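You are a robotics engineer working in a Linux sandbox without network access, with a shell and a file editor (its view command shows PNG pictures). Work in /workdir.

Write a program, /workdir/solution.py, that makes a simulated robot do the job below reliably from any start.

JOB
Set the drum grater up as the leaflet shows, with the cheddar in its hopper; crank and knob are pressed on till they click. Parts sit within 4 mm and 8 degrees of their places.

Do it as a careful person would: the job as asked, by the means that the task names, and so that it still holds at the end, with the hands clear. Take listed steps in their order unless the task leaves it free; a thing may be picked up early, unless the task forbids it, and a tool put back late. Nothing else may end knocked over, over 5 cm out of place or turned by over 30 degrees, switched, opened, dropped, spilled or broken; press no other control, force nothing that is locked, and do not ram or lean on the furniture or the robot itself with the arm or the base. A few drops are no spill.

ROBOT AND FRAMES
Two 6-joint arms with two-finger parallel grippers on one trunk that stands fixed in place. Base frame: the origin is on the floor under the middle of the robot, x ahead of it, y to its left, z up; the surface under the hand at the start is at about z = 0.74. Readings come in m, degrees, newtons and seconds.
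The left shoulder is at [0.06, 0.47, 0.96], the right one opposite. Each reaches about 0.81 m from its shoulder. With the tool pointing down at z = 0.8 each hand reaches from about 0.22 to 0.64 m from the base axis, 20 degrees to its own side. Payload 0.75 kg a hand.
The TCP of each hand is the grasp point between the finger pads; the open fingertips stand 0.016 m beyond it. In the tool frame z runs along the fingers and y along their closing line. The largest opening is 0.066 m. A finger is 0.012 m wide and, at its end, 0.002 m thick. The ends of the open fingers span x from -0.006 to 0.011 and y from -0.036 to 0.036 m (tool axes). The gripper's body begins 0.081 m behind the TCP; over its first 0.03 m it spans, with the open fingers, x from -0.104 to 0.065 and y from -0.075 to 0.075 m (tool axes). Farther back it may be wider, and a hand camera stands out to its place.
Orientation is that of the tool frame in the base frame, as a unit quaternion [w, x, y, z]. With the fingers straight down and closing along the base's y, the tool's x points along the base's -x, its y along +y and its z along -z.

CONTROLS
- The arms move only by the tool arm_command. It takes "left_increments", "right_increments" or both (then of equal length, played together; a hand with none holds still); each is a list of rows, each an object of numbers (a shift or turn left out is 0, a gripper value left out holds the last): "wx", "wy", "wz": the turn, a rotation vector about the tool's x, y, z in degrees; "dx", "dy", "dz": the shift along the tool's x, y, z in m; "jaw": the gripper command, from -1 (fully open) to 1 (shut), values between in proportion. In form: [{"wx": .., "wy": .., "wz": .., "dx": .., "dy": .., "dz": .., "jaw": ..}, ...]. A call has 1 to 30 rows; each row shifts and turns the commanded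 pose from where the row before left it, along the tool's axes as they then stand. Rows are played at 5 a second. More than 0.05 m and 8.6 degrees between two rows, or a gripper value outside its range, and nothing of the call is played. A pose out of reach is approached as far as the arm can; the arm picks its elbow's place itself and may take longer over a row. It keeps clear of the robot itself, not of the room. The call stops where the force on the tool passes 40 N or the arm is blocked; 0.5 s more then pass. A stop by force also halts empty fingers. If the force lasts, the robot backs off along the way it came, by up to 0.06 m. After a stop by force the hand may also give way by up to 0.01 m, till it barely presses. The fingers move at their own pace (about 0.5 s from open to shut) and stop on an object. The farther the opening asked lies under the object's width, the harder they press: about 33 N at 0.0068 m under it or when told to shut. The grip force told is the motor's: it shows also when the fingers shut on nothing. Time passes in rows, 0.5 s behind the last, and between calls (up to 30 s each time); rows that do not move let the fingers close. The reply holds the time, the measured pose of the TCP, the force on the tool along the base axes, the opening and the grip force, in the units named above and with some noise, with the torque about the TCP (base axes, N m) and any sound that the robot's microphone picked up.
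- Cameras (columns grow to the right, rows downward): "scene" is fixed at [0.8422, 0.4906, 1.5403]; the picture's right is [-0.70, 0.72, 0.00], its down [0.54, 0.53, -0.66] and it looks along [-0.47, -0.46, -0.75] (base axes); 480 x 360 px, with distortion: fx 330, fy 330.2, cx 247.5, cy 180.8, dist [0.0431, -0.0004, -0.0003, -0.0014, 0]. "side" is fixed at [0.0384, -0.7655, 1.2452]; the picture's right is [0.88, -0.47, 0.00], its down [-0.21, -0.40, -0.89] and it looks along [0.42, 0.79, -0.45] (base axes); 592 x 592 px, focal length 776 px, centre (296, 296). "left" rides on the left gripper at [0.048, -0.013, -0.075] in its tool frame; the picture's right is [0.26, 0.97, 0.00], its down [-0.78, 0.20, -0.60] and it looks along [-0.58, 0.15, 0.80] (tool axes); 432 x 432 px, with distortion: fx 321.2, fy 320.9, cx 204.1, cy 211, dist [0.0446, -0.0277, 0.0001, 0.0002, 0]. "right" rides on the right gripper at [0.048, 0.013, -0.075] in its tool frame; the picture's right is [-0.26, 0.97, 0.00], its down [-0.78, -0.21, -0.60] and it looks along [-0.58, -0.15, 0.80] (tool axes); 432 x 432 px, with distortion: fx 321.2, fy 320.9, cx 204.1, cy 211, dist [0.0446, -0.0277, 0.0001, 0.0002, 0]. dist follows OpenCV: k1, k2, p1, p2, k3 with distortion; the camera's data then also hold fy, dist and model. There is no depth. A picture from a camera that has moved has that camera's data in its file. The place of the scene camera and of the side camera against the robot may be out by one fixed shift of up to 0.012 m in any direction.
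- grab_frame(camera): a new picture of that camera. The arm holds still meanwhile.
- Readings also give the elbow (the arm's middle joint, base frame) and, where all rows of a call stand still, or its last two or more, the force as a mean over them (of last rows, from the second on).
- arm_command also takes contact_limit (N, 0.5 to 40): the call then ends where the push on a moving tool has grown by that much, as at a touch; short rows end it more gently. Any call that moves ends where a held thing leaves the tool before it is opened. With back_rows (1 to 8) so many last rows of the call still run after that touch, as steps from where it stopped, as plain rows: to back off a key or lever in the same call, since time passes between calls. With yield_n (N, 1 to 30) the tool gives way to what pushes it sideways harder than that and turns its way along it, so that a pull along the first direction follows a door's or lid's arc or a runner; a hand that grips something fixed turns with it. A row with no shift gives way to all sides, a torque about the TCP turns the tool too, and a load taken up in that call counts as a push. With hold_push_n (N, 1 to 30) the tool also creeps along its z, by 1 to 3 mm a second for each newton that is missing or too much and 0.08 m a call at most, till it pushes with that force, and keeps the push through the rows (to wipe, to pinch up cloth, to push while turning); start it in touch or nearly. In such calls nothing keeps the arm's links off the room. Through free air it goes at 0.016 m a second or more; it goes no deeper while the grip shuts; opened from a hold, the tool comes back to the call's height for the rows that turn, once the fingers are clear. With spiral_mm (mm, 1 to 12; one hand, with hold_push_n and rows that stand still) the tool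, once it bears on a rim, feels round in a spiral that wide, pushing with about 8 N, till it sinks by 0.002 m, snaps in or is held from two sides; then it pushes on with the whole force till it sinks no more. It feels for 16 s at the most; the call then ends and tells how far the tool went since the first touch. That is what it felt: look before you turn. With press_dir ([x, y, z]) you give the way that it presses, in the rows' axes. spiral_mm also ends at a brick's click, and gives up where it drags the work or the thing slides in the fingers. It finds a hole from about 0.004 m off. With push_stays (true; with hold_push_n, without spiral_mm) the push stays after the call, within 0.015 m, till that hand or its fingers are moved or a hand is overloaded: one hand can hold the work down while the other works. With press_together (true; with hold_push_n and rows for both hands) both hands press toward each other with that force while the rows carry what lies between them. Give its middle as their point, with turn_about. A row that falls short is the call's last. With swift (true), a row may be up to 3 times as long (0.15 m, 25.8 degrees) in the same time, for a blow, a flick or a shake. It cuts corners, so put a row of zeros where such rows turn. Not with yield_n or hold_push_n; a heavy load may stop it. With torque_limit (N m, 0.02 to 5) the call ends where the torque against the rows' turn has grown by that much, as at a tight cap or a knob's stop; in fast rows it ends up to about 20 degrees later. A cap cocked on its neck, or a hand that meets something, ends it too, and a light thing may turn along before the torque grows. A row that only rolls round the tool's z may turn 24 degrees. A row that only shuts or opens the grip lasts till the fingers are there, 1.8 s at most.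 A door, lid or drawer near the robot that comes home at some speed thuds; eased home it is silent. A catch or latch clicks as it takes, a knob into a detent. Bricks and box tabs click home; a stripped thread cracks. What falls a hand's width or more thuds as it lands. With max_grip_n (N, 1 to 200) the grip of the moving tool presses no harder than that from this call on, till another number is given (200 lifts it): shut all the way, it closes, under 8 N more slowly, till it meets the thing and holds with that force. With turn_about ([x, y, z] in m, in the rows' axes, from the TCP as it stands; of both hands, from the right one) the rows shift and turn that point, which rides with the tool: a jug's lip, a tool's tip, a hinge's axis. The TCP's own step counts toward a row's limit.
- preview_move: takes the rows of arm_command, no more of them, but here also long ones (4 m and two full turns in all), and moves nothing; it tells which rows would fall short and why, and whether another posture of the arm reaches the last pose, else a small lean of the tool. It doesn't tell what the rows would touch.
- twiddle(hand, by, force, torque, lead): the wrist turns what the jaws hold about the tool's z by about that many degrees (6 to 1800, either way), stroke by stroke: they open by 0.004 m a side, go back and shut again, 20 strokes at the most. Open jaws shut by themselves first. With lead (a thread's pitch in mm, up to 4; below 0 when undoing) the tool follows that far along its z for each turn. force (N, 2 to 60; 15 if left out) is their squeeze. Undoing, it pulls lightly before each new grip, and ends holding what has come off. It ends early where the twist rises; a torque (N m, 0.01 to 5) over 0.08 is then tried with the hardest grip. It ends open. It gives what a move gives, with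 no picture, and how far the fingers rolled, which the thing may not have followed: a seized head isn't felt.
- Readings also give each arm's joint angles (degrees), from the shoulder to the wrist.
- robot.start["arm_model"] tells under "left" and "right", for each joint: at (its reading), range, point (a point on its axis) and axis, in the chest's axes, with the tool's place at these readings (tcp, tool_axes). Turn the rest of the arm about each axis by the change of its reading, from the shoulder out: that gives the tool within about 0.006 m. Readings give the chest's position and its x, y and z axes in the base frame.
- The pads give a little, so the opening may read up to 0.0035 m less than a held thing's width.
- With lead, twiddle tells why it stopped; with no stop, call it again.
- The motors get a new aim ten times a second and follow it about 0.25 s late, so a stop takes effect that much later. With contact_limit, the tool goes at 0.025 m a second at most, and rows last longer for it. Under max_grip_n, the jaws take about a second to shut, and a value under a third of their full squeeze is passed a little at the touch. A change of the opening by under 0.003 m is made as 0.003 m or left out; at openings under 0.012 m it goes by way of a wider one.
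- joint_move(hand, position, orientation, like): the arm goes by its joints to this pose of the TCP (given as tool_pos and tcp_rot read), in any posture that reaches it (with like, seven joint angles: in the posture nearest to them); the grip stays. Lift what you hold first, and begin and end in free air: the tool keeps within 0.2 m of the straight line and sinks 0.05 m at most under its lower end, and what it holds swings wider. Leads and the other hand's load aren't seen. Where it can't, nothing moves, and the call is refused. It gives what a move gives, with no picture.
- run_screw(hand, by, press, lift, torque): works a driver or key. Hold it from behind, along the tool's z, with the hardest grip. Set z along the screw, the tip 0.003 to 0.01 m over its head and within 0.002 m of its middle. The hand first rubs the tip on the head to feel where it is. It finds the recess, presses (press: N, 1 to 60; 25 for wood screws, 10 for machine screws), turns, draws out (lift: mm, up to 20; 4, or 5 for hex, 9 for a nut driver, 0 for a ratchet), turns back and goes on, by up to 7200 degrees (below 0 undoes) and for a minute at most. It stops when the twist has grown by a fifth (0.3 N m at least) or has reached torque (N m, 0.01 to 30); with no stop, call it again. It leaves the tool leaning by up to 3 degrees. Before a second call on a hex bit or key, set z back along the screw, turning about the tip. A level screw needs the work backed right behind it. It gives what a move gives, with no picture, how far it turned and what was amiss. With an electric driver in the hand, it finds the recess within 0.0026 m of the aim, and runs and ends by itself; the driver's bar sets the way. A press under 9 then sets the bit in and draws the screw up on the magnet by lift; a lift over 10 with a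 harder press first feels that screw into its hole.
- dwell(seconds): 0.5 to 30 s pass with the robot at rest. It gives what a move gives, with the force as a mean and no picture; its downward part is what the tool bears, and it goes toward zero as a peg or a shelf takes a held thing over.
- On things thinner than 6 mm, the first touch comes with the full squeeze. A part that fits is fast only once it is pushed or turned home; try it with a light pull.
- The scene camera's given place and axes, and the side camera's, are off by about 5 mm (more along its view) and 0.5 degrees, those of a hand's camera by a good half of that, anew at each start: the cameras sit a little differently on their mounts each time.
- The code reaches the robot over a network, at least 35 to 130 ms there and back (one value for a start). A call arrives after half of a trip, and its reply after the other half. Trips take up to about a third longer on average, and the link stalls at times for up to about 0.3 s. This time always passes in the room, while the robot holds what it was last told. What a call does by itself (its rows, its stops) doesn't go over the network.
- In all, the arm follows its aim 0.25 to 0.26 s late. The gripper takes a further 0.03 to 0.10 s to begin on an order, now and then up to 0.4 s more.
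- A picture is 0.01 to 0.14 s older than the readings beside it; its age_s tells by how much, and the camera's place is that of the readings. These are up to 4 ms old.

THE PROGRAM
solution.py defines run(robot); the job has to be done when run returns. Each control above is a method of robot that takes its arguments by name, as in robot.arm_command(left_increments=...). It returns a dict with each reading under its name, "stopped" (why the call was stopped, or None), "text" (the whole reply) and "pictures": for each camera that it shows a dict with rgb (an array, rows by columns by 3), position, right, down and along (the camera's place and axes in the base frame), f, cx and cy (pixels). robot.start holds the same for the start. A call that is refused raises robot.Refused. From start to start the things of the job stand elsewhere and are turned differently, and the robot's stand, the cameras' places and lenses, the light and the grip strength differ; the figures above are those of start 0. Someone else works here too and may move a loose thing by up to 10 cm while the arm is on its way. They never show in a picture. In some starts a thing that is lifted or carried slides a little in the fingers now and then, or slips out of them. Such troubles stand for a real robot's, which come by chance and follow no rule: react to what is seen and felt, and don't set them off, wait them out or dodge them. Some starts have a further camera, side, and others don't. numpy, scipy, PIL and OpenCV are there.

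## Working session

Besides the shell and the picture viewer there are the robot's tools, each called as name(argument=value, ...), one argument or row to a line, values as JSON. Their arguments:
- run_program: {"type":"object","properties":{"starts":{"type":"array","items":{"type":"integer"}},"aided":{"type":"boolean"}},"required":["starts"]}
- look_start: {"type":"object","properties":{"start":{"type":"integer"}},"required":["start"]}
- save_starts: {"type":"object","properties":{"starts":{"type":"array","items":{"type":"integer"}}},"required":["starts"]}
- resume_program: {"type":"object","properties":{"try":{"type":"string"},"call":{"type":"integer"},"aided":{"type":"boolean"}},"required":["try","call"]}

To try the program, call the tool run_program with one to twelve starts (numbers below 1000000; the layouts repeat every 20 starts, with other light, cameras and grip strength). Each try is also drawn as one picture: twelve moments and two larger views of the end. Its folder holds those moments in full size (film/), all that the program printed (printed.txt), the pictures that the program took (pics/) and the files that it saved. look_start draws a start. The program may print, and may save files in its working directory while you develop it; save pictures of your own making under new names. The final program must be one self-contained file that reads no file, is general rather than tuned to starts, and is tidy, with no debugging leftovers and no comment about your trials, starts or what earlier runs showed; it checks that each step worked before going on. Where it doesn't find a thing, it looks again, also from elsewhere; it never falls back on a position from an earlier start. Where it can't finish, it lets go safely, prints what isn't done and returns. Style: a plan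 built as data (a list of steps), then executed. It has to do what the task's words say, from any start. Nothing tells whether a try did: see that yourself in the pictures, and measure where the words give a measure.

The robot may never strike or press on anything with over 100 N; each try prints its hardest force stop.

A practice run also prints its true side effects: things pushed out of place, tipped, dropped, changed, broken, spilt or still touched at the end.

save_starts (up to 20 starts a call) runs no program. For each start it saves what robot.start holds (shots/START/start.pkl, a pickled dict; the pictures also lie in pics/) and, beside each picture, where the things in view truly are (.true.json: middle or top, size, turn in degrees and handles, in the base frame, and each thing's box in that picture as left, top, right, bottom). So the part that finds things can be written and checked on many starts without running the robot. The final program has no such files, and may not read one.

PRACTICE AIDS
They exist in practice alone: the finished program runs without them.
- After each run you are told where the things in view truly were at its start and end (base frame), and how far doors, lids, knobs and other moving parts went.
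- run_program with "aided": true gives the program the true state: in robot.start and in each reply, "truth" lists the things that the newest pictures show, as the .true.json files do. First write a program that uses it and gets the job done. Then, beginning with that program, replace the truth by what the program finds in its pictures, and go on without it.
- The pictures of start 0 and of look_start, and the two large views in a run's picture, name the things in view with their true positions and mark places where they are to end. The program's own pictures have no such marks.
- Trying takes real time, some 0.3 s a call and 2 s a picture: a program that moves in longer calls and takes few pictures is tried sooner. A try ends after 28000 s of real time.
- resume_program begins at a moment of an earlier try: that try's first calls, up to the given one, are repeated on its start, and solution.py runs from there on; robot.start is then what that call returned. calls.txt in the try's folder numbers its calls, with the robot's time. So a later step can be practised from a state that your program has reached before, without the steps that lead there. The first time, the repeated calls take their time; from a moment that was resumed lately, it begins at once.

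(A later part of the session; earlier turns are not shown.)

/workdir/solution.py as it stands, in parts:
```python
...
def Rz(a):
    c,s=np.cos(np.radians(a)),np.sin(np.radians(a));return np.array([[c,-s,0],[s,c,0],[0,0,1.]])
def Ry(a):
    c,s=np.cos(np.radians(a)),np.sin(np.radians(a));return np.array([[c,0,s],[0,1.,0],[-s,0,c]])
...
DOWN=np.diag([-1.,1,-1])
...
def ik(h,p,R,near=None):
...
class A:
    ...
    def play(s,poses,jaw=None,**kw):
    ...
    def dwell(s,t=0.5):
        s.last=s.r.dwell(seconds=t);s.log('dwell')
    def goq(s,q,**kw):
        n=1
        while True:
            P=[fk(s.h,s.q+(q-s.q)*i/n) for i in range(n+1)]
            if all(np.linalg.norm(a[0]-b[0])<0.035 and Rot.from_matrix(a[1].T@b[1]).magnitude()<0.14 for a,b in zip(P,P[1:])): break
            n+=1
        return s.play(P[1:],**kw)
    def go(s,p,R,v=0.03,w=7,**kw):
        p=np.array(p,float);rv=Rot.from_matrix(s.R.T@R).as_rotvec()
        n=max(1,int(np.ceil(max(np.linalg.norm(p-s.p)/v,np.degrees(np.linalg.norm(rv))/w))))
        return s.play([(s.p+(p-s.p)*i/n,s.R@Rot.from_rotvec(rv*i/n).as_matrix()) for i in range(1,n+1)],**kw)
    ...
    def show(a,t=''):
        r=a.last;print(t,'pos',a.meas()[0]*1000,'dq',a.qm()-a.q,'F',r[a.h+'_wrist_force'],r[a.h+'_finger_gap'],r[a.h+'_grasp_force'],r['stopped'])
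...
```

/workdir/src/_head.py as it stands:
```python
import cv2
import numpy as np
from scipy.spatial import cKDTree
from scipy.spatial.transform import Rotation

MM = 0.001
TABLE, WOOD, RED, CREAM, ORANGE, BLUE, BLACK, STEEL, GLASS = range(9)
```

```bash
cd /workdir && cat g0.py g1.py && sed -n '/^def run/,$p' solution.py && cat t5.py
```

```text
exec(open('/workdir/src/_head.py').read());exec(open('/workdir/src/a_geom.py').read())
import pickle,glob,json,time
np.set_printoptions(suppress=True,linewidth=200,precision=2)
D=dict(b_t=12,b_r=25,b_rx=-33,b_ro=74,b_ri=68,b_rh=15,b_sx=45,b_so=40,b_si=28,b_sf=12,
 p_a=26,p_h1=20,p_h2=62,p_b=22,
 r_zc=46,r_in=52,r_to=50,r_ti=44,r_tx=0,r_fo=32,r_fx=0,r_wall=35,r_hole=12,r_led=84,r_tj=38,
 d_fl=14,d_b=50,d_b1=78,d_b2=82,d_sh=10,d_s1=95,d_sq=8,d_in=44,
 h_s=42,h_sh=8,h_i=38,u_b=34,u_h=40,u_f=44,u_k=20,
 w_i=85,w_f=62,w_fh=6,w_m=80,w_mh=18,
 c_hh=14,c_bd=18,c_bh=12,c_aw=12,c_a0=0,c_a1=8,c_pd=8,c_sq=9,c_b0=0,k_h=9,o_r=15)
def models(D):
    g=type('g',(),D)
    zi=g.r_zc+np.sqrt(900-(g.r_to/2)**2);zf=g.r_zc-np.sqrt(900-(g.r_fo/2)**2)
    cx=43-g.c_bd/2
    return {
 'base':[plate(RED,180,112,g.b_r,0,g.b_t),disc(RED,g.b_ro,g.b_t,g.b_rh,(g.b_rx,0)),disc(None,g.b_ri,g.b_t,g.b_rh,(g.b_rx,0)),block(RED,g.b_so,g.b_so,g.b_t,34,(g.b_sx,0)),block(None,g.b_si,g.b_si,g.b_sf,34,(g.b_sx,0))],
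 'post':[block(CREAM,g.p_a,g.p_a,0,g.p_h1),block(CREAM,32,32,g.p_h1,g.p_h2),block(CREAM,g.p_b,g.p_b,g.p_h2,78)],
 'barrel':[disc(CREAM,60,-39,g.r_tx-g.r_to/2,(0,g.r_zc),0),disc(CREAM,60,g.r_tx-g.r_to/2,g.r_tx+g.r_to/2,(0,g.r_zc),0),disc(CREAM,60,g.r_tx+g.r_to/2,39,(0,g.r_zc),0),block(CREAM,g.r_to,g.r_to,zi,92,(g.r_tx,0)),block(CREAM,g.r_fo,g.r_fo,0,zf,(g.r_fx,0)),
    disc(None,g.r_in,-39,g.r_wall,(0,g.r_zc),0),disc(None,g.r_hole,g.r_wall,39,(0,g.r_zc),0),block(None,g.r_ti,g.r_ti,g.r_led,92,(g.r_tx,0)),block(None,g.r_tj,g.r_tj,g.r_zc,g.r_led,(g.r_tx,0))],
 'drum':[disc(BLACK,56,0,g.d_fl),disc(STEEL,g.d_b,g.d_fl,g.d_b1),disc(BLACK,g.d_b,g.d_b1,g.d_b2),disc(STEEL,g.d_sh,g.d_b2,g.d_s1),block(STEEL,g.d_sq,g.d_sq,g.d_s1,107),disc(None,g.d_in,0,g.d_b1-2)],
 'hopper':[block(GLASS,g.h_s,g.h_s,0,g.h_sh),block(GLASS,46,46,g.h_sh,52),block(None,g.h_i,g.h_i,0,52)],
 'cheddar':[block(ORANGE,32,32,0,42)],
 'pusher':[block(CREAM,g.u_b,g.u_b,0,g.u_h),block(CREAM,44,44,g.u_h,g.u_f),disc(RED,g.u_k,g.u_f,60)],
 'bowl':[disc(BLUE,g.w_f,0,g.w_fh),disc(BLUE,g.w_f,g.w_fh,g.w_mh,grow=g.w_m-g.w_f),disc(BLUE,g.w_m,g.w_mh,46,grow=91-g.w_m),disc(None,g.w_m-8,g.w_mh-4,46,grow=g.w_i-g.w_m+8)],
 'crank':[disc(BLACK,24,0,g.c_hh,(-31,0)),disc(BLACK,g.c_bd,g.c_b0,g.c_bh,(cx,0)),block(BLACK,62,g.c_aw,g.c_a0,g.c_a1),disc(STEEL,g.c_pd,g.c_bh,30,(cx,0)),block(None,g.c_sq,g.c_sq,0,g.c_hh,(-31,0))],
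 'knob':[disc(RED,24,0,33),disc(None,g.k_h,0,18)],
 'board':[plate(WOOD,270,230,g.o_r,0,12)]}
SP=dict(board=8*MM,base=3.5*MM)
def shapes(D): return {k:Shape(v,SP.get(k,2.5*MM)) for k,v in models(D).items()}
NM={'grater base':'base','grater post':'post','grater barrel':'barrel','grating drum':'drum','grater hopper':'hopper','cheddar block':'cheddar','grater pusher':'pusher','small blue bowl':'bowl','grater crank':'crank','grater knob':'knob'}
def truthposes(th):
    o={}
    for t in th:
        c=np.array(t['centre']);R=rot(2,t['yaw'])
        if t['name']=='prep board': o['board'+('L' if t['size'][2]>0.015 else 'R')]=pose(R,[c[0],c[1],0.74]);continue
        if t['name'] not in NM: continue
        n=NM[t['name']]
        if n=='drum': R=R@rot(2,-90)@rot(0,t['tilt'])
        if n in('crank','knob'): R=R@rot(0,90)
        o[n]=pose(R,c-R[:,2]*t['size'][2]/2)
    return o
def campose(p):
    U,_,V=np.linalg.svd(np.column_stack([p['right'],p['down'],p['along']]));return pose(U@V,p['position'])
def proj(p,X):
    x=X[:,0]/X[:,2];y=X[:,1]/X[:,2];k1,k2,p1,p2,k3=p.get('dist',np.zeros(5));r=np.minimum(x*x+y*y,1.5);g=1+r*(k1+r*(k2+r*k3))
    return np.column_stack([p['f']*(x*g+2*p1*x*y+p2*(r+2*x*x))+p['cx'],p.get('fy',p['f'])*(y*g+p1*(r+2*y*y)+2*p2*x*y)+p['cy']])
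def kind(n): return 'board' if n.startswith('board') else n
def visible(S,P,C,n):
    s=S[kind(n)];idx=s.edges_from(apply(inv(P[n]),C[:3,3]),n=='hopper')
    W=apply(P[n],s.edge[idx]+0.25*MM*s.outward[idx]);ok=apply(inv(C),W)[:,2]>0.02
    for m in P:
        if m!=n and m!='hopper':
            Ti=inv(P[m]);ok&=~S[kind(m)].hides(apply(Ti,C[:3,3]),apply(Ti,W))
    return idx[ok]
def overlay(pic,S,P,C,sc=2):
    im=cv2.resize(pic['rgb'][:,:,::-1],None,fx=sc,fy=sc,interpolation=cv2.INTER_CUBIC)
    for n in P:
        uv=proj(pic,apply(inv(C)@P[n],S[kind(n)].edge[visible(S,P,C,n)]))
        for u,v in (uv+0.5)*sc-0.5:
            if abs(u)<5000 and abs(v)<5000: cv2.circle(im,(int(u*16),int(v*16)),10,(0,255,0),-1,cv2.LINE_AA,4)
    return im
from g0 import *
import scipy.sparse as sp
def prep(pic,mask=None):
    im=cv2.GaussianBlur(pic['rgb'].astype(np.float32),(0,0),0.7)
    wb=np.array([1,0.87,0.62],np.float32)**0.6
    im=im/wb
    lev=cv2.GaussianBlur(im.mean(2),(0,0),5)+25
    M=np.array([[1/3,1/3,1/3],[1,-1,0],[.5,.5,-1]],np.float32)*np.array([[1],[1.2],[1.0]],np.float32)
    f=im@M.T
    pic['gx']=cv2.Scharr(f,-1,1,0)/32;pic['gy']=cv2.Scharr(f,-1,0,1)/32;pic['lev']=lev
    pic['mask']=np.zeros(lev.shape,bool) if mask is None else mask
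def samp(img,uv): 
    uv=uv.astype(np.float32);return cv2.remap(img,uv[...,0],uv[...,1],cv2.INTER_CUBIC,borderMode=cv2.BORDER_CONSTANT)
def omaps(pic,sig):
    out=[];H,W=pic['lev'].shape
    for k in range(12):
        a=k*np.pi/12;c,s=np.cos(a),np.sin(a)
        y,x=np.mgrid[-5:6,-5:6];K=np.exp(-(x*c+y*s)**2/0.6-(-x*s+y*c)**2/14).astype(np.float32);K/=K.sum()
        g=cv2.filter2D(pic['gx']*np.float32(c)+pic['gy']*np.float32(s),-1,K)
        out.append(np.sqrt((g*g).sum(2))/pic['lev'])
    out=np.array(out);mx=out.max(0);res=[]
    for k in range(12):
        a=k*np.pi/12;c,s=np.cos(a),np.sin(a);m=out[k]
        sh=lambda d:cv2.warpAffine(m,np.float32([[1,0,d*c],[0,1,d*s]]),(W,H))
        e=np.where((m>=sh(1))&(m>=sh(-1))&(m>0.85*mx),m*m/(m*m+0.015**2),0).astype(np.float32)
        r=e.copy()
        for d in range(1,int(2*sig)+1):
            e=cv2.dilate(e,cv2.getStructuringElement(cv2.MORPH_CROSS if d%2 else cv2.MORPH_RECT,(3,3)));r=np.maximum(r,e*np.exp(-d*d/2/sig**2))
        res.append(r)
    return np.array(res)
def inview(pic,uv,m=3):
    H,W=pic['lev'].shape
    ok=(uv[:,0]>m)&(uv[:,1]>m)&(uv[:,0]<W-1-m)&(uv[:,1]<H-1-m)
    i=np.round(uv[ok]).astype(int);ok[ok]=~pic['mask'][i[:,1],i[:,0]];return ok
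def gather(pic,S,P,C,n):
    s=S[kind(n)];idx=visible(S,P,C,n);T=inv(C)@P[n]
    X=apply(T,s.edge[idx]);uv=proj(pic,X);t=proj(pic,X+s.along[idx]@T[:3,:3].T*s.spacing)-uv
    ln=np.linalg.norm(t,axis=1);ok=inview(pic,uv)&(ln>0.3)
    t=unit(t);return idx[ok],X[ok],uv[ok],np.c_[-t[:,1],t[:,0]][ok],ln[ok]
def peaks(pic,uv,nr,line,R,K=4):
    s=np.arange(-R-1,R+2);Q=uv[:,None]+nr[:,None]*s[:,None]
    g=samp(pic['gx'],Q)*nr[:,None,:1]+samp(pic['gy'],Q)*nr[:,None,1:]
    link=((line[1:]==line[:-1])&(np.linalg.norm(np.diff(uv,axis=0),axis=1)<20))[:,None,None]*0.7
    h=g.copy();h[1:]+=link*g[:-1];h[:-1]+=link*g[1:];w=np.ones((len(g),1,1));w[1:]+=link;w[:-1]+=link
    m=np.linalg.norm(h/w,axis=2);c=m[:,1:-1];l=m[:,:-2];r=m[:,2:]
    pos=s[1:-1]+0.5*(r-l)/np.maximum(2*c-l-r,1e-6)
    c2=(c/np.maximum(samp(pic['lev'],Q)[:,1:-1],20))**2
    wt=np.where((c>l)&(c>=r),c2/(c2+0.015**2),0)
    o=np.argsort(-wt,1)[:,:K];return np.clip(np.take_along_axis(pos,o,1),-99,99),np.take_along_axis(wt,o,1)
def dpx(pic,X,nr):
    return pic['f']/X[:,2:]*np.c_[nr,-(nr*X[:,:2]).sum(1)/X[:,2]]
def coarse(pic,S,P,C,sr=3.0,st=0.004):
    M=omaps(pic,4);Xs=[];B=[];W=[]
    for n in P:
        idx,X,uv,nr,ln=gather(pic,S,P,C,n);Xs.append(X);B.append(np.round(np.arctan2(nr[:,1],nr[:,0])/np.pi*12).astype(int)%12);W.append(ln)
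    X=np.vstack(Xs);B=np.concatenate(B);W=np.concatenate(W);rng=np.random.default_rng(0)
    i=rng.choice(len(X),400,p=W/W.sum());X=X[i];B=B[i]
    uv=proj(pic,X);J=np.array([(proj(pic,apply(inv(nudged(np.eye(4),e*1e-3)),X))-uv)/1e-3 for e in np.eye(6)])
    sd=np.r_[[st]*3,[np.radians(sr)]*3];d=rng.normal(size=(6000,6))*sd
    for it in range(6):
        q=np.clip(np.round(uv+np.tensordot(d,J,1)),0,np.array(M.shape[:0:-1])-1).astype(int)
        sc=M[B,q[...,1],q[...,0]].mean(1)-0.002*((d/sd)**2).sum(1);o=np.argsort(-sc)[:30];best=d[o[0]]
        d=np.vstack([d[o],np.repeat(d[o],60,0)+rng.normal(size=(1800,6))*sd*np.r_[2,2,2,1,1,1]*0.3*0.65**it])
    return C@nudged(np.eye(4),best),sc.max()
def edgepts(pieces,src):
    a=np.vstack([np.vstack([p.low,p.high,p.low]) for p in pieces]);b=np.vstack([np.vstack([np.roll(p.low,-1,0),np.roll(p.high,-1,0),p.high]) for p in pieces])
    return a[src[0]]+(b-a)[src[0]]*src[1][:,None]
def bundle(views,Ps,P0s,D,D0,models,sigs,dsd=3,verbose=True):
    keys=list(D);objs=[(s,n) for s in Ps for n in Ps[s]];nv=len(views);N=6*nv+6*len(objs)+len(keys)
    for sig in sigs:
        S={k:Shape(v,SP.get(k,2.5*MM)) for k,v in models(D).items()};dE={k:[] for k in S}
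        for j,k in enumerate(keys):
            m=models({**D,k:D[k]+0.01})
            for n in S:
                d=(edgepts(m[n],S[n].src)-S[n].edge)/0.01
                if np.abs(d).max()>1e-9:dE[n].append((j,d))
        blocks=[]
        for vi,v in enumerate(views):
            P=Ps[v['s']];C=v['C'];pic=v['pic']
            for n in P:
                idx,X,uv,nr,ln=gather(pic,S,P,C,n)
                if len(idx)<5: continue
                pos,wt=peaks(pic,uv,nr,S[kind(n)].line[idx],int(2.5*sig+2))
                g=dpx(pic,X,nr)@C[:3,:3].T;Wp=apply(C,X);oi=objs.index((v['s'],n));gl=g@P[n][:3,:3]
                J=np.column_stack([-g,-np.cross(Wp-C[:3,3],g),g,np.cross(Wp-apply(P[n],S[kind(n)].middle),g)]+[(gl*d[idx]).sum(1) for j,d in dE[kind(n)]])
                cols=np.r_[6*vi+np.arange(6),6*nv+6*oi+np.arange(6),[N-len(keys)+j for j,d in dE[kind(n)]]].astype(int)
                blocks.append((J,cols,pos,wt,np.minimum(ln,10)/15,n,vi))
        pr=np.zeros(N);r0=np.zeros(N)
        for vi,v in enumerate(views): pr[6*vi:6*vi+6]=1/np.r_[[0.01]*3,[0.06]*3]**2;r0[6*vi:6*vi+6]=delta(v['C0'],v['C'])
        for oi,(s,n) in enumerate(objs):
            m=shift(*S[kind(n)].middle);sl=slice(6*nv+6*oi,6*nv+6*oi+6)
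            pr[sl]=1/np.r_[0.0003,0.0003,0.0002 if n in('drum','crank','knob') else 0.00003,[0.006 if n in('drum','crank','knob') else 0.0003]*2,0.005]**2;r0[sl]=delta(P0s[s][n]@m,Ps[s][n]@m)
        pr[N-len(keys):]=1/dsd**2;r0[N-len(keys):]=[D0[k]-D[k] for k in keys]
        x=np.zeros(N)
        for it in range(8):
            H=np.diag(pr);b=pr*r0;st={};sv={}
            for J,cols,pos,wt,w0,n,vi in blocks:
                e=wt*np.exp(-(pos-(J@x[cols])[:,None])**2/2/sig**2);tot=e.sum(1)+0.08
                w=w0*e.sum(1)/tot/sig**2;H[np.ix_(cols,cols)]+=J.T@(J*w[:,None]);b[cols]+=J.T@(w0*(e*pos).sum(1)/tot/sig**2)
                st.setdefault(n,[]).append((np.sum(e.max(1)*w0),w0.sum()));sv.setdefault(vi,[]).append(st[n][-1])
            x=np.linalg.solve(H,b)
        for vi,v in enumerate(views): v['C']=nudged(v['C'],x[6*vi:6*vi+6]);a=np.sum(sv.get(vi,[(0,1)]),0);v['sc']=a[0]/a[1];v['H']=H[6*vi:6*vi+6,6*vi:6*vi+6]
        for oi,(s,n) in enumerate(objs): m=shift(*S[kind(n)].middle);Ps[s][n]=nudged(Ps[s][n]@m,x[6*nv+6*oi:][:6])@inv(m)
        for j,k in enumerate(keys): D[k]+=x[N-len(keys)+j]
        if verbose: print(sig,{n:round(float(np.sum(a,0)[0]/np.sum(a,0)[1]),2) for n,a in st.items()})
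    sd=np.sqrt(np.diag(np.linalg.inv(H)))[N-len(keys):]
    if verbose: print(', '.join(f'{k}={D[k]:.2f}({s:.2f})' for k,s in zip(keys,sd)))
    return S
def run(robot):
    np.set_printoptions(suppress=True,precision=1,linewidth=200)
    T={t['name']:t for t in robot.start['truth']}
    pickle.dump(robot.start,open('start.pk','wb'))
    L=A(robot,'left');R=A(robot,'right');ar={'left':L,'right':R}
    home=lambda h:ik(h,np.array([0.28,-SG[h]*0.5,1.05]),DOWN)
    L.goq(home('left'))
    for h in('right','left'):
        a=ar[h];m=lambda p:[p[0],p[1] if h=='right' else -p[1]+0.06,p[2]]
        for i,(e,t) in enumerate([((0.22,-0.12,1.15),(0.46,-0.04,.76)),((0.42,-0.28,1.15),(0.48,-0.02,.76)),((0.56,-0.33,1.1),(0.40,-0.2,.76)),((0.45,-0.54,1.15),(0.47,-0.3,.76)),((0.22,-0.33,1.17),(0.46,-0.31,.76))]):
            q=ik(h,*lookpose(h,m(e),m(t)))
            if not okq(q): print('no',h,i,q);continue
            a.goq(q);a.dwell();a.snap(f's{h[0]}{i}')
        a.goq(home(h))
    def show(a,t=''):
        r=a.last;print(t,'pos',a.meas()[0]*1000,'dq',a.qm()-a.q,'F',r[a.h+'_wrist_force'],r[a.h+'_finger_gap'],r[a.h+'_grasp_force'],r['stopped'])
    b=T['grater base']
    if b['yaw']==2:
        B=Rz(b['yaw']);s=np.array(b['centre'])+B@[0.04,0,0];Rt=B@Rz(90)@Ry(-30)@DOWN
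        p=s.copy();p[2]=0.9;R.goq(ik('right',p,Rt));p[2]=0.764;R.go(p,Rt);show(R,'at');R.go(p,Rt,jaw=1);show(R,'grip')
        for i in range(5): R.go(R.p+[0,0,0.014],Rt);show(R,'lift')
        R.snap('lift','side');R.snap('lift2')
        R.go([0.36,-0.02,R.p[2]],Rz(-90)@Rt,v=0.015,w=4);show(R,'turn');R.snap('turn','side')
        R.go([0.36,-0.02,0.764],R.R,v=0.008);R.go(R.p,R.R,jaw=-1);R.go(R.p+[0,0,0.15],R.R)
from g1 import *
import kin0,sys
from scipy.optimize import least_squares
views,Ps,D=pickle.load(open(sys.argv[1],'rb'))[:3]
for s in Ps:
 for h in('left','right'):
  V=[v for v in views if v['hand']==h and v['s']==s and v['sc']>0.55]
  if len(V)<5: continue
  Q=[np.array(v['read'][h+'_joint angles'])[[0,1,3,4,5,6]] for v in V]
  F=lambda q:pose(*kin0.fk(h,q)[::-1])
  Ms=[inv(F(q))@v['C0'] for q,v in zip(Q,V)]
  def tor(q):
      J=kin0.jac(h,q);T=F(q);w=T[:3,3]-T[:3,2]*0.2
      def t(p): return np.array([(J[:3,j]+np.cross(J[3:,j],p-T[:3,3]))@[0,0,-1] for j in range(6)])
      return t(w+T[:3,2]*0.08)*8+t(w)*8*np.r_[0,1,0.6,0,0,0]
  for mode in(0,1,2):
    def res(x,raw=False):
        r=[]
        for q,v,M in zip(Q,V,Ms):
            C=F(q+x[:6]+x[12:18]*tor(q)*(mode>0))@nudged(M,x[6:12]*np.r_[[1e-3]*3,[np.pi/180]*3])
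            if mode>1: B=shift(*kin0.SH[h]);C=nudged(B,x[18:24]*np.r_[[1e-3]*3,[np.pi/180]*3])@inv(B)@C
            d=delta(v['C'],C)
            W=np.linalg.inv(np.linalg.cholesky(np.linalg.inv(v['H'])*2+np.diag(np.r_[[3e-4]*3,[1e-3]*3]**2)))
            r.append(d*np.r_[[1e3]*3,[57.3]*3] if raw else W@d)
        return np.array(r) if raw else np.r_[np.ravel(r),x/3]
    o=least_squares(res,np.zeros(24));print(s,h,len(V),mode,round(o.cost),'rms',res(o.x,True).std(0),'\n   off',o.x[:6],'mount',o.x[6:12],'sag',o.x[12:18],'base',o.x[18:])
```

View /workdir/start0/pics/000_side.png

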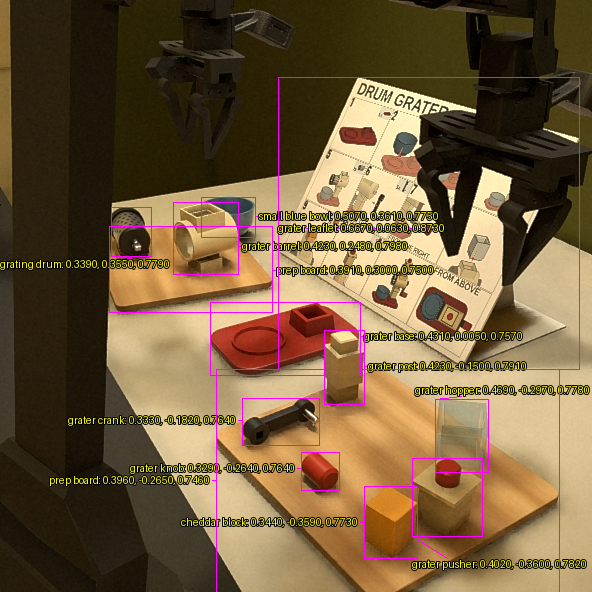

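```bash
cd /workdir && cat shots/0/pics/000_scene.true.json | head -c 3500; echo; ls start0/pics pics shots/0 shots/0/pics; sed -n '/^def lookpose/,/^def run/p' solution.py; which gcc g++ cc; python3 -c "import numba" ; python3 -c "import mujoco"; python3 -c "import torch"; pip list 2>/dev/null
```

```text
{"time_s": 0.0, "things": [{"name": "grater base", "centre": [0.431, 0.005, 0.757], "size": [0.18, 0.112, 0.034], "yaw": 2.0, "tilt": 0, "foot_top_z": [0.74, 0.774], "box": [196, 169, 256, 218]}, {"name": "grater post", "centre": [0.423, -0.15, 0.791], "size": [0.032, 0.032, 0.078], "yaw": -3.0, "tilt": 0, "foot_top_z": [0.752, 0.83], "box": [187, 144, 203, 168]}, {"name": "grater barrel", "centre": [0.423, 0.248, 0.798], "size": [0.078, 0.06, 0.092], "yaw": 9.0, "tilt": 0, "foot_top_z": [0.752, 0.844], "box": [275, 208, 309, 247]}, {"name": "grating drum", "centre": [0.339, 0.355, 0.779], "size": [0.056, 0.056, 0.107], "yaw": 83.0, "tilt": 91, "foot_top_z": [0.75, 0.808], "box": [326, 224, 366, 260]}, {"name": "grater hopper", "centre": [0.469, -0.297, 0.778], "size": [0.046, 0.046, 0.052], "yaw": -128.0, "tilt": 0, "foot_top_z": [0.752, 0.804], "box": [147, 133, 165, 154]}, {"name": "cheddar block", "centre": [0.344, -0.359, 0.773], "size": [0.032, 0.032, 0.042], "yaw": -72.0, "tilt": 0, "foot_top_z": [0.752, 0.794], "box": [169, 112, 183, 128]}, {"name": "grater pusher", "centre": [0.402, -0.36, 0.782], "size": [0.044, 0.044, 0.06], "yaw": -72.0, "tilt": 0, "foot_top_z": [0.752, 0.812], "box": [152, 116, 169, 135]}, {"name": "small blue bowl", "centre": [0.507, 0.361, 0.775], "size": [0.091, 0.091, 0.046], "yaw": 145.0, "tilt": 0, "foot_top_z": [0.752, 0.798], "box": [286, 261, 326, 302]}, {"name": "grater crank", "centre": [0.333, -0.182, 0.764], "size": [0.086, 0.024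, 0.03], "yaw": 6.0, "tilt": 90, "foot_top_z": [0.752, 0.776], "box": [200, 135, 222, 154]}, {"name": "grater knob", "centre": [0.329, -0.264, 0.764], "size": [0.024, 0.024, 0.033], "yaw": 6.0, "tilt": 90, "foot_top_z": [0.749, 0.778], "box": [191, 127, 201, 137]}, {"name": "prep board", "centre": [0.396, -0.265, 0.746], "size": [0.27, 0.23, 0.012], "yaw": -84.0, "tilt": 0, "foot_top_z": [0.74, 0.752], "box": [131, 114, 231, 182]}, {"name": "prep board", "centre": [0.391, 0.3, 0.75], "size": [0.27, 0.23, 0.02], "yaw": -97.0, "tilt": 0, "foot_top_z": [0.74, 0.76], "box": [250, 193, 378, 309]}, {"name": "grater leaflet", "centre": [0.667, 0.063, 0.873], "size": [0.42, 0.193, 0.265], "yaw": -85.0, "tilt": 0, "foot_top_z": [0.74, 1.005], "box": [74, 161, 262, 340]}]}
pics:

shots/0:
pics
start.pkl

shots/0/pics:
000_left.json
000_left.png
000_left.true.json
000_right.json
000_right.png
000_right.true.json
000_scene.json
000_scene.png
000_scene.true.json
000_side.json
000_side.png
000_side.true.json

start0/pics:
000_left.json
000_left.png
000_right.json
000_right.png
000_scene.json
000_scene.png
000_side.json
000_side.png
def lookpose(h,eye,tgt):
    d=np.array(tgt)-eye;yaw=np.degrees(np.arctan2(d[1],d[0]));t=np.degrees(np.arctan2(np.hypot(d[0],d[1]),-d[2]))
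    R=Rz(yaw)@Ry(25-t)@DOWN@Rx(-8*SG[h]);return np.array(eye)-R@CAMP[h],R
def run(robot):which: no gcc in (/usr/local/sbin:/usr/local/bin:/usr/sbin:/usr/bin:/sbin:/bin)
which: no g++ in (/usr/local/sbin:/usr/local/bin:/usr/sbin:/usr/bin:/sbin:/bin)
which: no cc in (/usr/local/sbin:/usr/local/bin:/usr/sbin:/usr/bin:/sbin:/bin)
Traceback (most recent call last):
  File "<string>", line 1, in <module>
    import numba
ModuleNotFoundError: No module named 'numba'
Traceback (most recent call last):
  File "<string>", line 1, in <module>
    import torch
ModuleNotFoundError: No module named 'torch'
```

```bash
cd /workdir && rm b0.pkl && python3 - <<'E'
s=open('solution.py').read()
s=s[:s.index("    if b['yaw']==2:")]
s+='''    if b['yaw'] in(2,89):
        for k in range(2):
            b=[t for t in robot.grab_frame(camera='scene')['truth'] if t['name']=='grater base'][0];print(b['centre'],b['yaw'])
            c=np.array(b['centre']);B=Rz(b['yaw']);s=c+B@[0.04,0,0]
            az=np.degrees(np.arctan2(s[1]+0.47,s[0]-0.06))+25
            Rt=B@Rz(90*round((az-b['yaw'])/90))@Ry(-30)@DOWN
            p=s.copy();p[2]=0.86;q=ik('right',p,Rt)
            if q is None: Rt=Rt@Ry(-12);q=ik('right',p,Rt)
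            R.goq(q);p[2]=0.772;R.go(p,Rt,v=0.015);R.dwell();show(R,'at');R.go(p,Rt,jaw=1);show(R,'grip')
            for j in range(3):
                R.play([(c+Rz(-3*i)@(p-c)+[-0.002*i,0,0],Rz(-3*i)@Rt) for i in range(5*j+1,5*j+6)]);show(R,'turn')
            R.go(R.p,R.R,jaw=-1);R.go(R.p+[0,0,0.1],R.R)
'''
open('solution.py','w').write(s)
E
```

```text
(no output)
```

run_program(
  starts=[0,4],
  aided=true,
)

```text
start 0: the program ran to its end; ended at 74 s after 53 calls; force stops 0; side effects: none; picture: runs/008_start0/film.png
truly, at the start (base frame, m): grater base middle [0.431, 0.005, 0.757], turned 2.0 degrees; grater post middle [0.423, -0.15, 0.791], turned -3.0 degrees; grater barrel middle [0.423, 0.248, 0.798], turned 9.0 degrees; grating drum middle [0.339, 0.355, 0.779], turned 83.0 degrees; grater hopper middle [0.469, -0.297, 0.778], turned -128.0 degrees; cheddar block middle [0.344, -0.359, 0.773], turned -72.0 degrees; grater pusher middle [0.402, -0.36, 0.782], turned -72.0 degrees; small blue bowl middle [0.507, 0.361, 0.775], turned 145.0 degrees; grater crank middle [0.333, -0.182, 0.764], turned 6.0 degrees; grater knob middle [0.329, -0.264, 0.764], turned 6.0 degrees; prep board middle [0.396, -0.265, 0.746], turned -84.0 degrees; prep board middle [0.391, 0.3, 0.75], turned -97.0 degrees; grater leaflet middle [0.667, 0.063, 0.873], turned -85.0 degrees
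truly, at the end (base frame, m): grater base middle [0.379, -0.009, 0.757], turned -62.0 degrees; grater post middle [0.423, -0.15, 0.791], turned -3.0 degrees; grater barrel middle [0.423, 0.248, 0.798], turned 9.0 degrees; grating drum middle [0.339, 0.355, 0.779], turned 83.0 degrees; grater hopper middle [0.469, -0.297, 0.778], turned -128.0 degrees; cheddar block middle [0.344, -0.359, 0.773], turned -72.0 degrees; grater pusher middle [0.402, -0.36, 0.782], turned -72.0 degrees; small blue bowl middle [0.507, 0.361, 0.775], turned 145.0 degrees; grater crank middle [0.333, -0.182, 0.764], turned 6.0 degrees; grater knob middle [0.329, -0.264, 0.764], turned 6.0 degrees; prep board middle [0.396, -0.265, 0.746], turned -84.0 degrees; grater leaflet middle [0.667, 0.063, 0.873], turned -85.0 degrees; prep board middle [0.391, 0.3, 0.75], turned -97.0 degrees
[0.431, 0.005, 0.757] 2.0
at pos [473.    4.5 777.1] dq [-0.2 -0.7  0.2 -0.7  0.3  0.3] F [1.1, -0.6, 4.5] 0.066 0.1 None
grip pos [471.5   5.2 776.6] dq [-0.1 -0.7  0.3 -0.6  0.2  0.3] F [-7.4, -8.9, 8.0] 0.0426 32.9 None
turn pos [467.9  -3.7 775.9] dq [-0.4  0.2 -1.2 -0.4  0.1 -3.5] F [17.9, 14.2, 2.1] 0.0438 32.7 None
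turn pos [458.2 -16.1 775.2] dq [-0.9  0.3 -1.2 -0.3  0.  -3.7] F [16.5, 9.9, 1.8] 0.045 32.9 None
turn pos [443.9 -26.2 775. ] dq [-1.2  0.2 -1.  -0.8 -0.1 -3.2] F [17.0, 9.7, 1.3] 0.0453 33.5 None
[0.409, -0.004, 0.757] -29.0
at pos [445.9 -23.  776.6] dq [ 0.  -0.4 -0.3 -1.2  0.5  0.8] F [-2.4, -2.1, 5.2] 0.066 0.0 None
grip pos [445.8 -22.6 776.6] dq [ 0.  -0.4 -0.3 -1.1  0.4  0.6] F [-3.9, -2.9, 7.6] 0.0423 32.6 None
turn pos [438.3 -31.6 776. ] dq [-0.7  0.2 -1.2 -0.7  0.1 -2.8] F [16.1, 11.8, 2.2] 0.0432 32.6 None
turn pos [422.8 -40.5 776.3] dq [-1.   0.1 -0.8 -2.  -0.3 -2.4] F [13.7, 9.1, -0.2] 0.0438 33.6 None
turn pos [400.4 -45.9 776.6] dq [-0.9 -0.3 -0.3 -1.3  0.3 -2.3] F [4.5, -4.8, 2.7] 0.0441 33.1 None

start 4: the program ran to its end; ended at 76 s after 53 calls; force stops 0; side effects: none; picture: runs/008_start4/film.png
truly, at the start (base frame, m): grater base middle [0.415, 0.054, 0.757], turned 89.0 degrees; grater post middle [0.437, -0.096, 0.791], turned -36.0 degrees; grater barrel middle [0.299, 0.28, 0.798], turned -101.0 degrees; grating drum middle [0.297, 0.434, 0.779], turned 83.0 degrees; grater hopper middle [0.454, -0.237, 0.778], turned 18.0 degrees; cheddar block middle [0.355, -0.218, 0.773], turned 173.0 degrees; grater pusher middle [0.323, -0.302, 0.782], turned 36.0 degrees; small blue bowl middle [0.446, 0.338, 0.775], turned 127.0 degrees; grater crank middle [0.296, -0.126, 0.764], turned 0.0 degrees; grater knob middle [0.282, -0.208, 0.764], turned 0.0 degrees; prep board middle [0.348, -0.217, 0.746], turned -90.0 degrees; grater leaflet middle [0.622, 0.001, 0.873], turned -85.0 degrees; prep board middle [0.349, 0.379, 0.75], turned -97.0 degrees
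truly, at the end (base frame, m): grater base middle [0.376, 0.043, 0.757], turned 37.0 degrees; grater post middle [0.437, -0.096, 0.791], turned -36.0 degrees; grater barrel middle [0.299, 0.28, 0.798], turned -101.0 degrees; grating drum middle [0.297, 0.434, 0.779], turned 83.0 degrees; grater hopper middle [0.454, -0.237, 0.778], turned 18.0 degrees; cheddar block middle [0.355, -0.218, 0.773], turned 173.0 degrees; grater pusher middle [0.323, -0.302, 0.782], turned 36.0 degrees; small blue bowl middle [0.446, 0.338, 0.775], turned 127.0 degrees; grater crank middle [0.296, -0.126, 0.764], turned 0.0 degrees; grater knob middle [0.282, -0.208, 0.764], turned 0.0 degrees; grater leaflet middle [0.622, 0.001, 0.873], turned -85.0 degrees; prep board middle [0.348, -0.217, 0.746], turned -90.0 degrees; prep board middle [0.349, 0.379, 0.75], turned -97.0 degrees
[0.415, 0.054, 0.757] 89.0
at pos [417.1  93.8 776. ] dq [-0.1 -0.3 -0.3 -0.3  0.5  0.1] F [-4.1, -7.2, 4.8] 0.066 0.2 None
grip pos [415.   95.1 775.7] dq [ 0.1 -0.3 -0.2 -0.2  0.4 -0. ] F [-1.6, -1.5, 6.1] 0.0419 33.3 None
turn pos [414.2  97.5 775.2] dq [ 0.4  0.2 -0.9 -0.1  0.2 -4. ] F [14.7, 23.0, 2.3] 0.0449 32.6 None
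turn pos [415.7  93.7 776.4] dq [ 0.3  0.3 -1.3 -0.4  0.4 -3.5] F [13.5, 20.2, 4.1] 0.0462 33.3 None
turn pos [415.9  88.7 777.8] dq [ 0.2  0.2 -1.2 -0.6 -0.4 -3.9] F [9.9, 14.9, 3.1] 0.0465 33.1 None
[0.395, 0.051, 0.757] 62.0
at pos [412.7  87.4 776.1] dq [ 0.1 -1.   1.6  0.  -1.7 -6.1] F [-4.4, -5.6, 5.6] 0.0657 0.1 None
grip pos [413.   87.4 776. ] dq [ 0.1 -0.9  1.5  0.1 -1.7 -6.3] F [-11.9, -16.7, 6.6] 0.0419 32.6 None
turn pos [414.   86.8 777. ] dq [ 0.2 -0.7  1.6 -1.  -4.  -9.1] F [14.6, 23.0, 0.5] 0.0432 32.7 None
turn pos [413.1  79.4 779.1] dq [ 0.2 -1.2  2.6 -4.4 -5.4 -5.5] F [11.6, 18.3, 1.1] 0.0455 33.5 None
turn pos [408.7  65.2 782.1] dq [-0.1 -2.6  4.7 -4.9 -5.8 -3.7] F [-3.9, -14.9, 5.0] 0.0452 32.9 None
```

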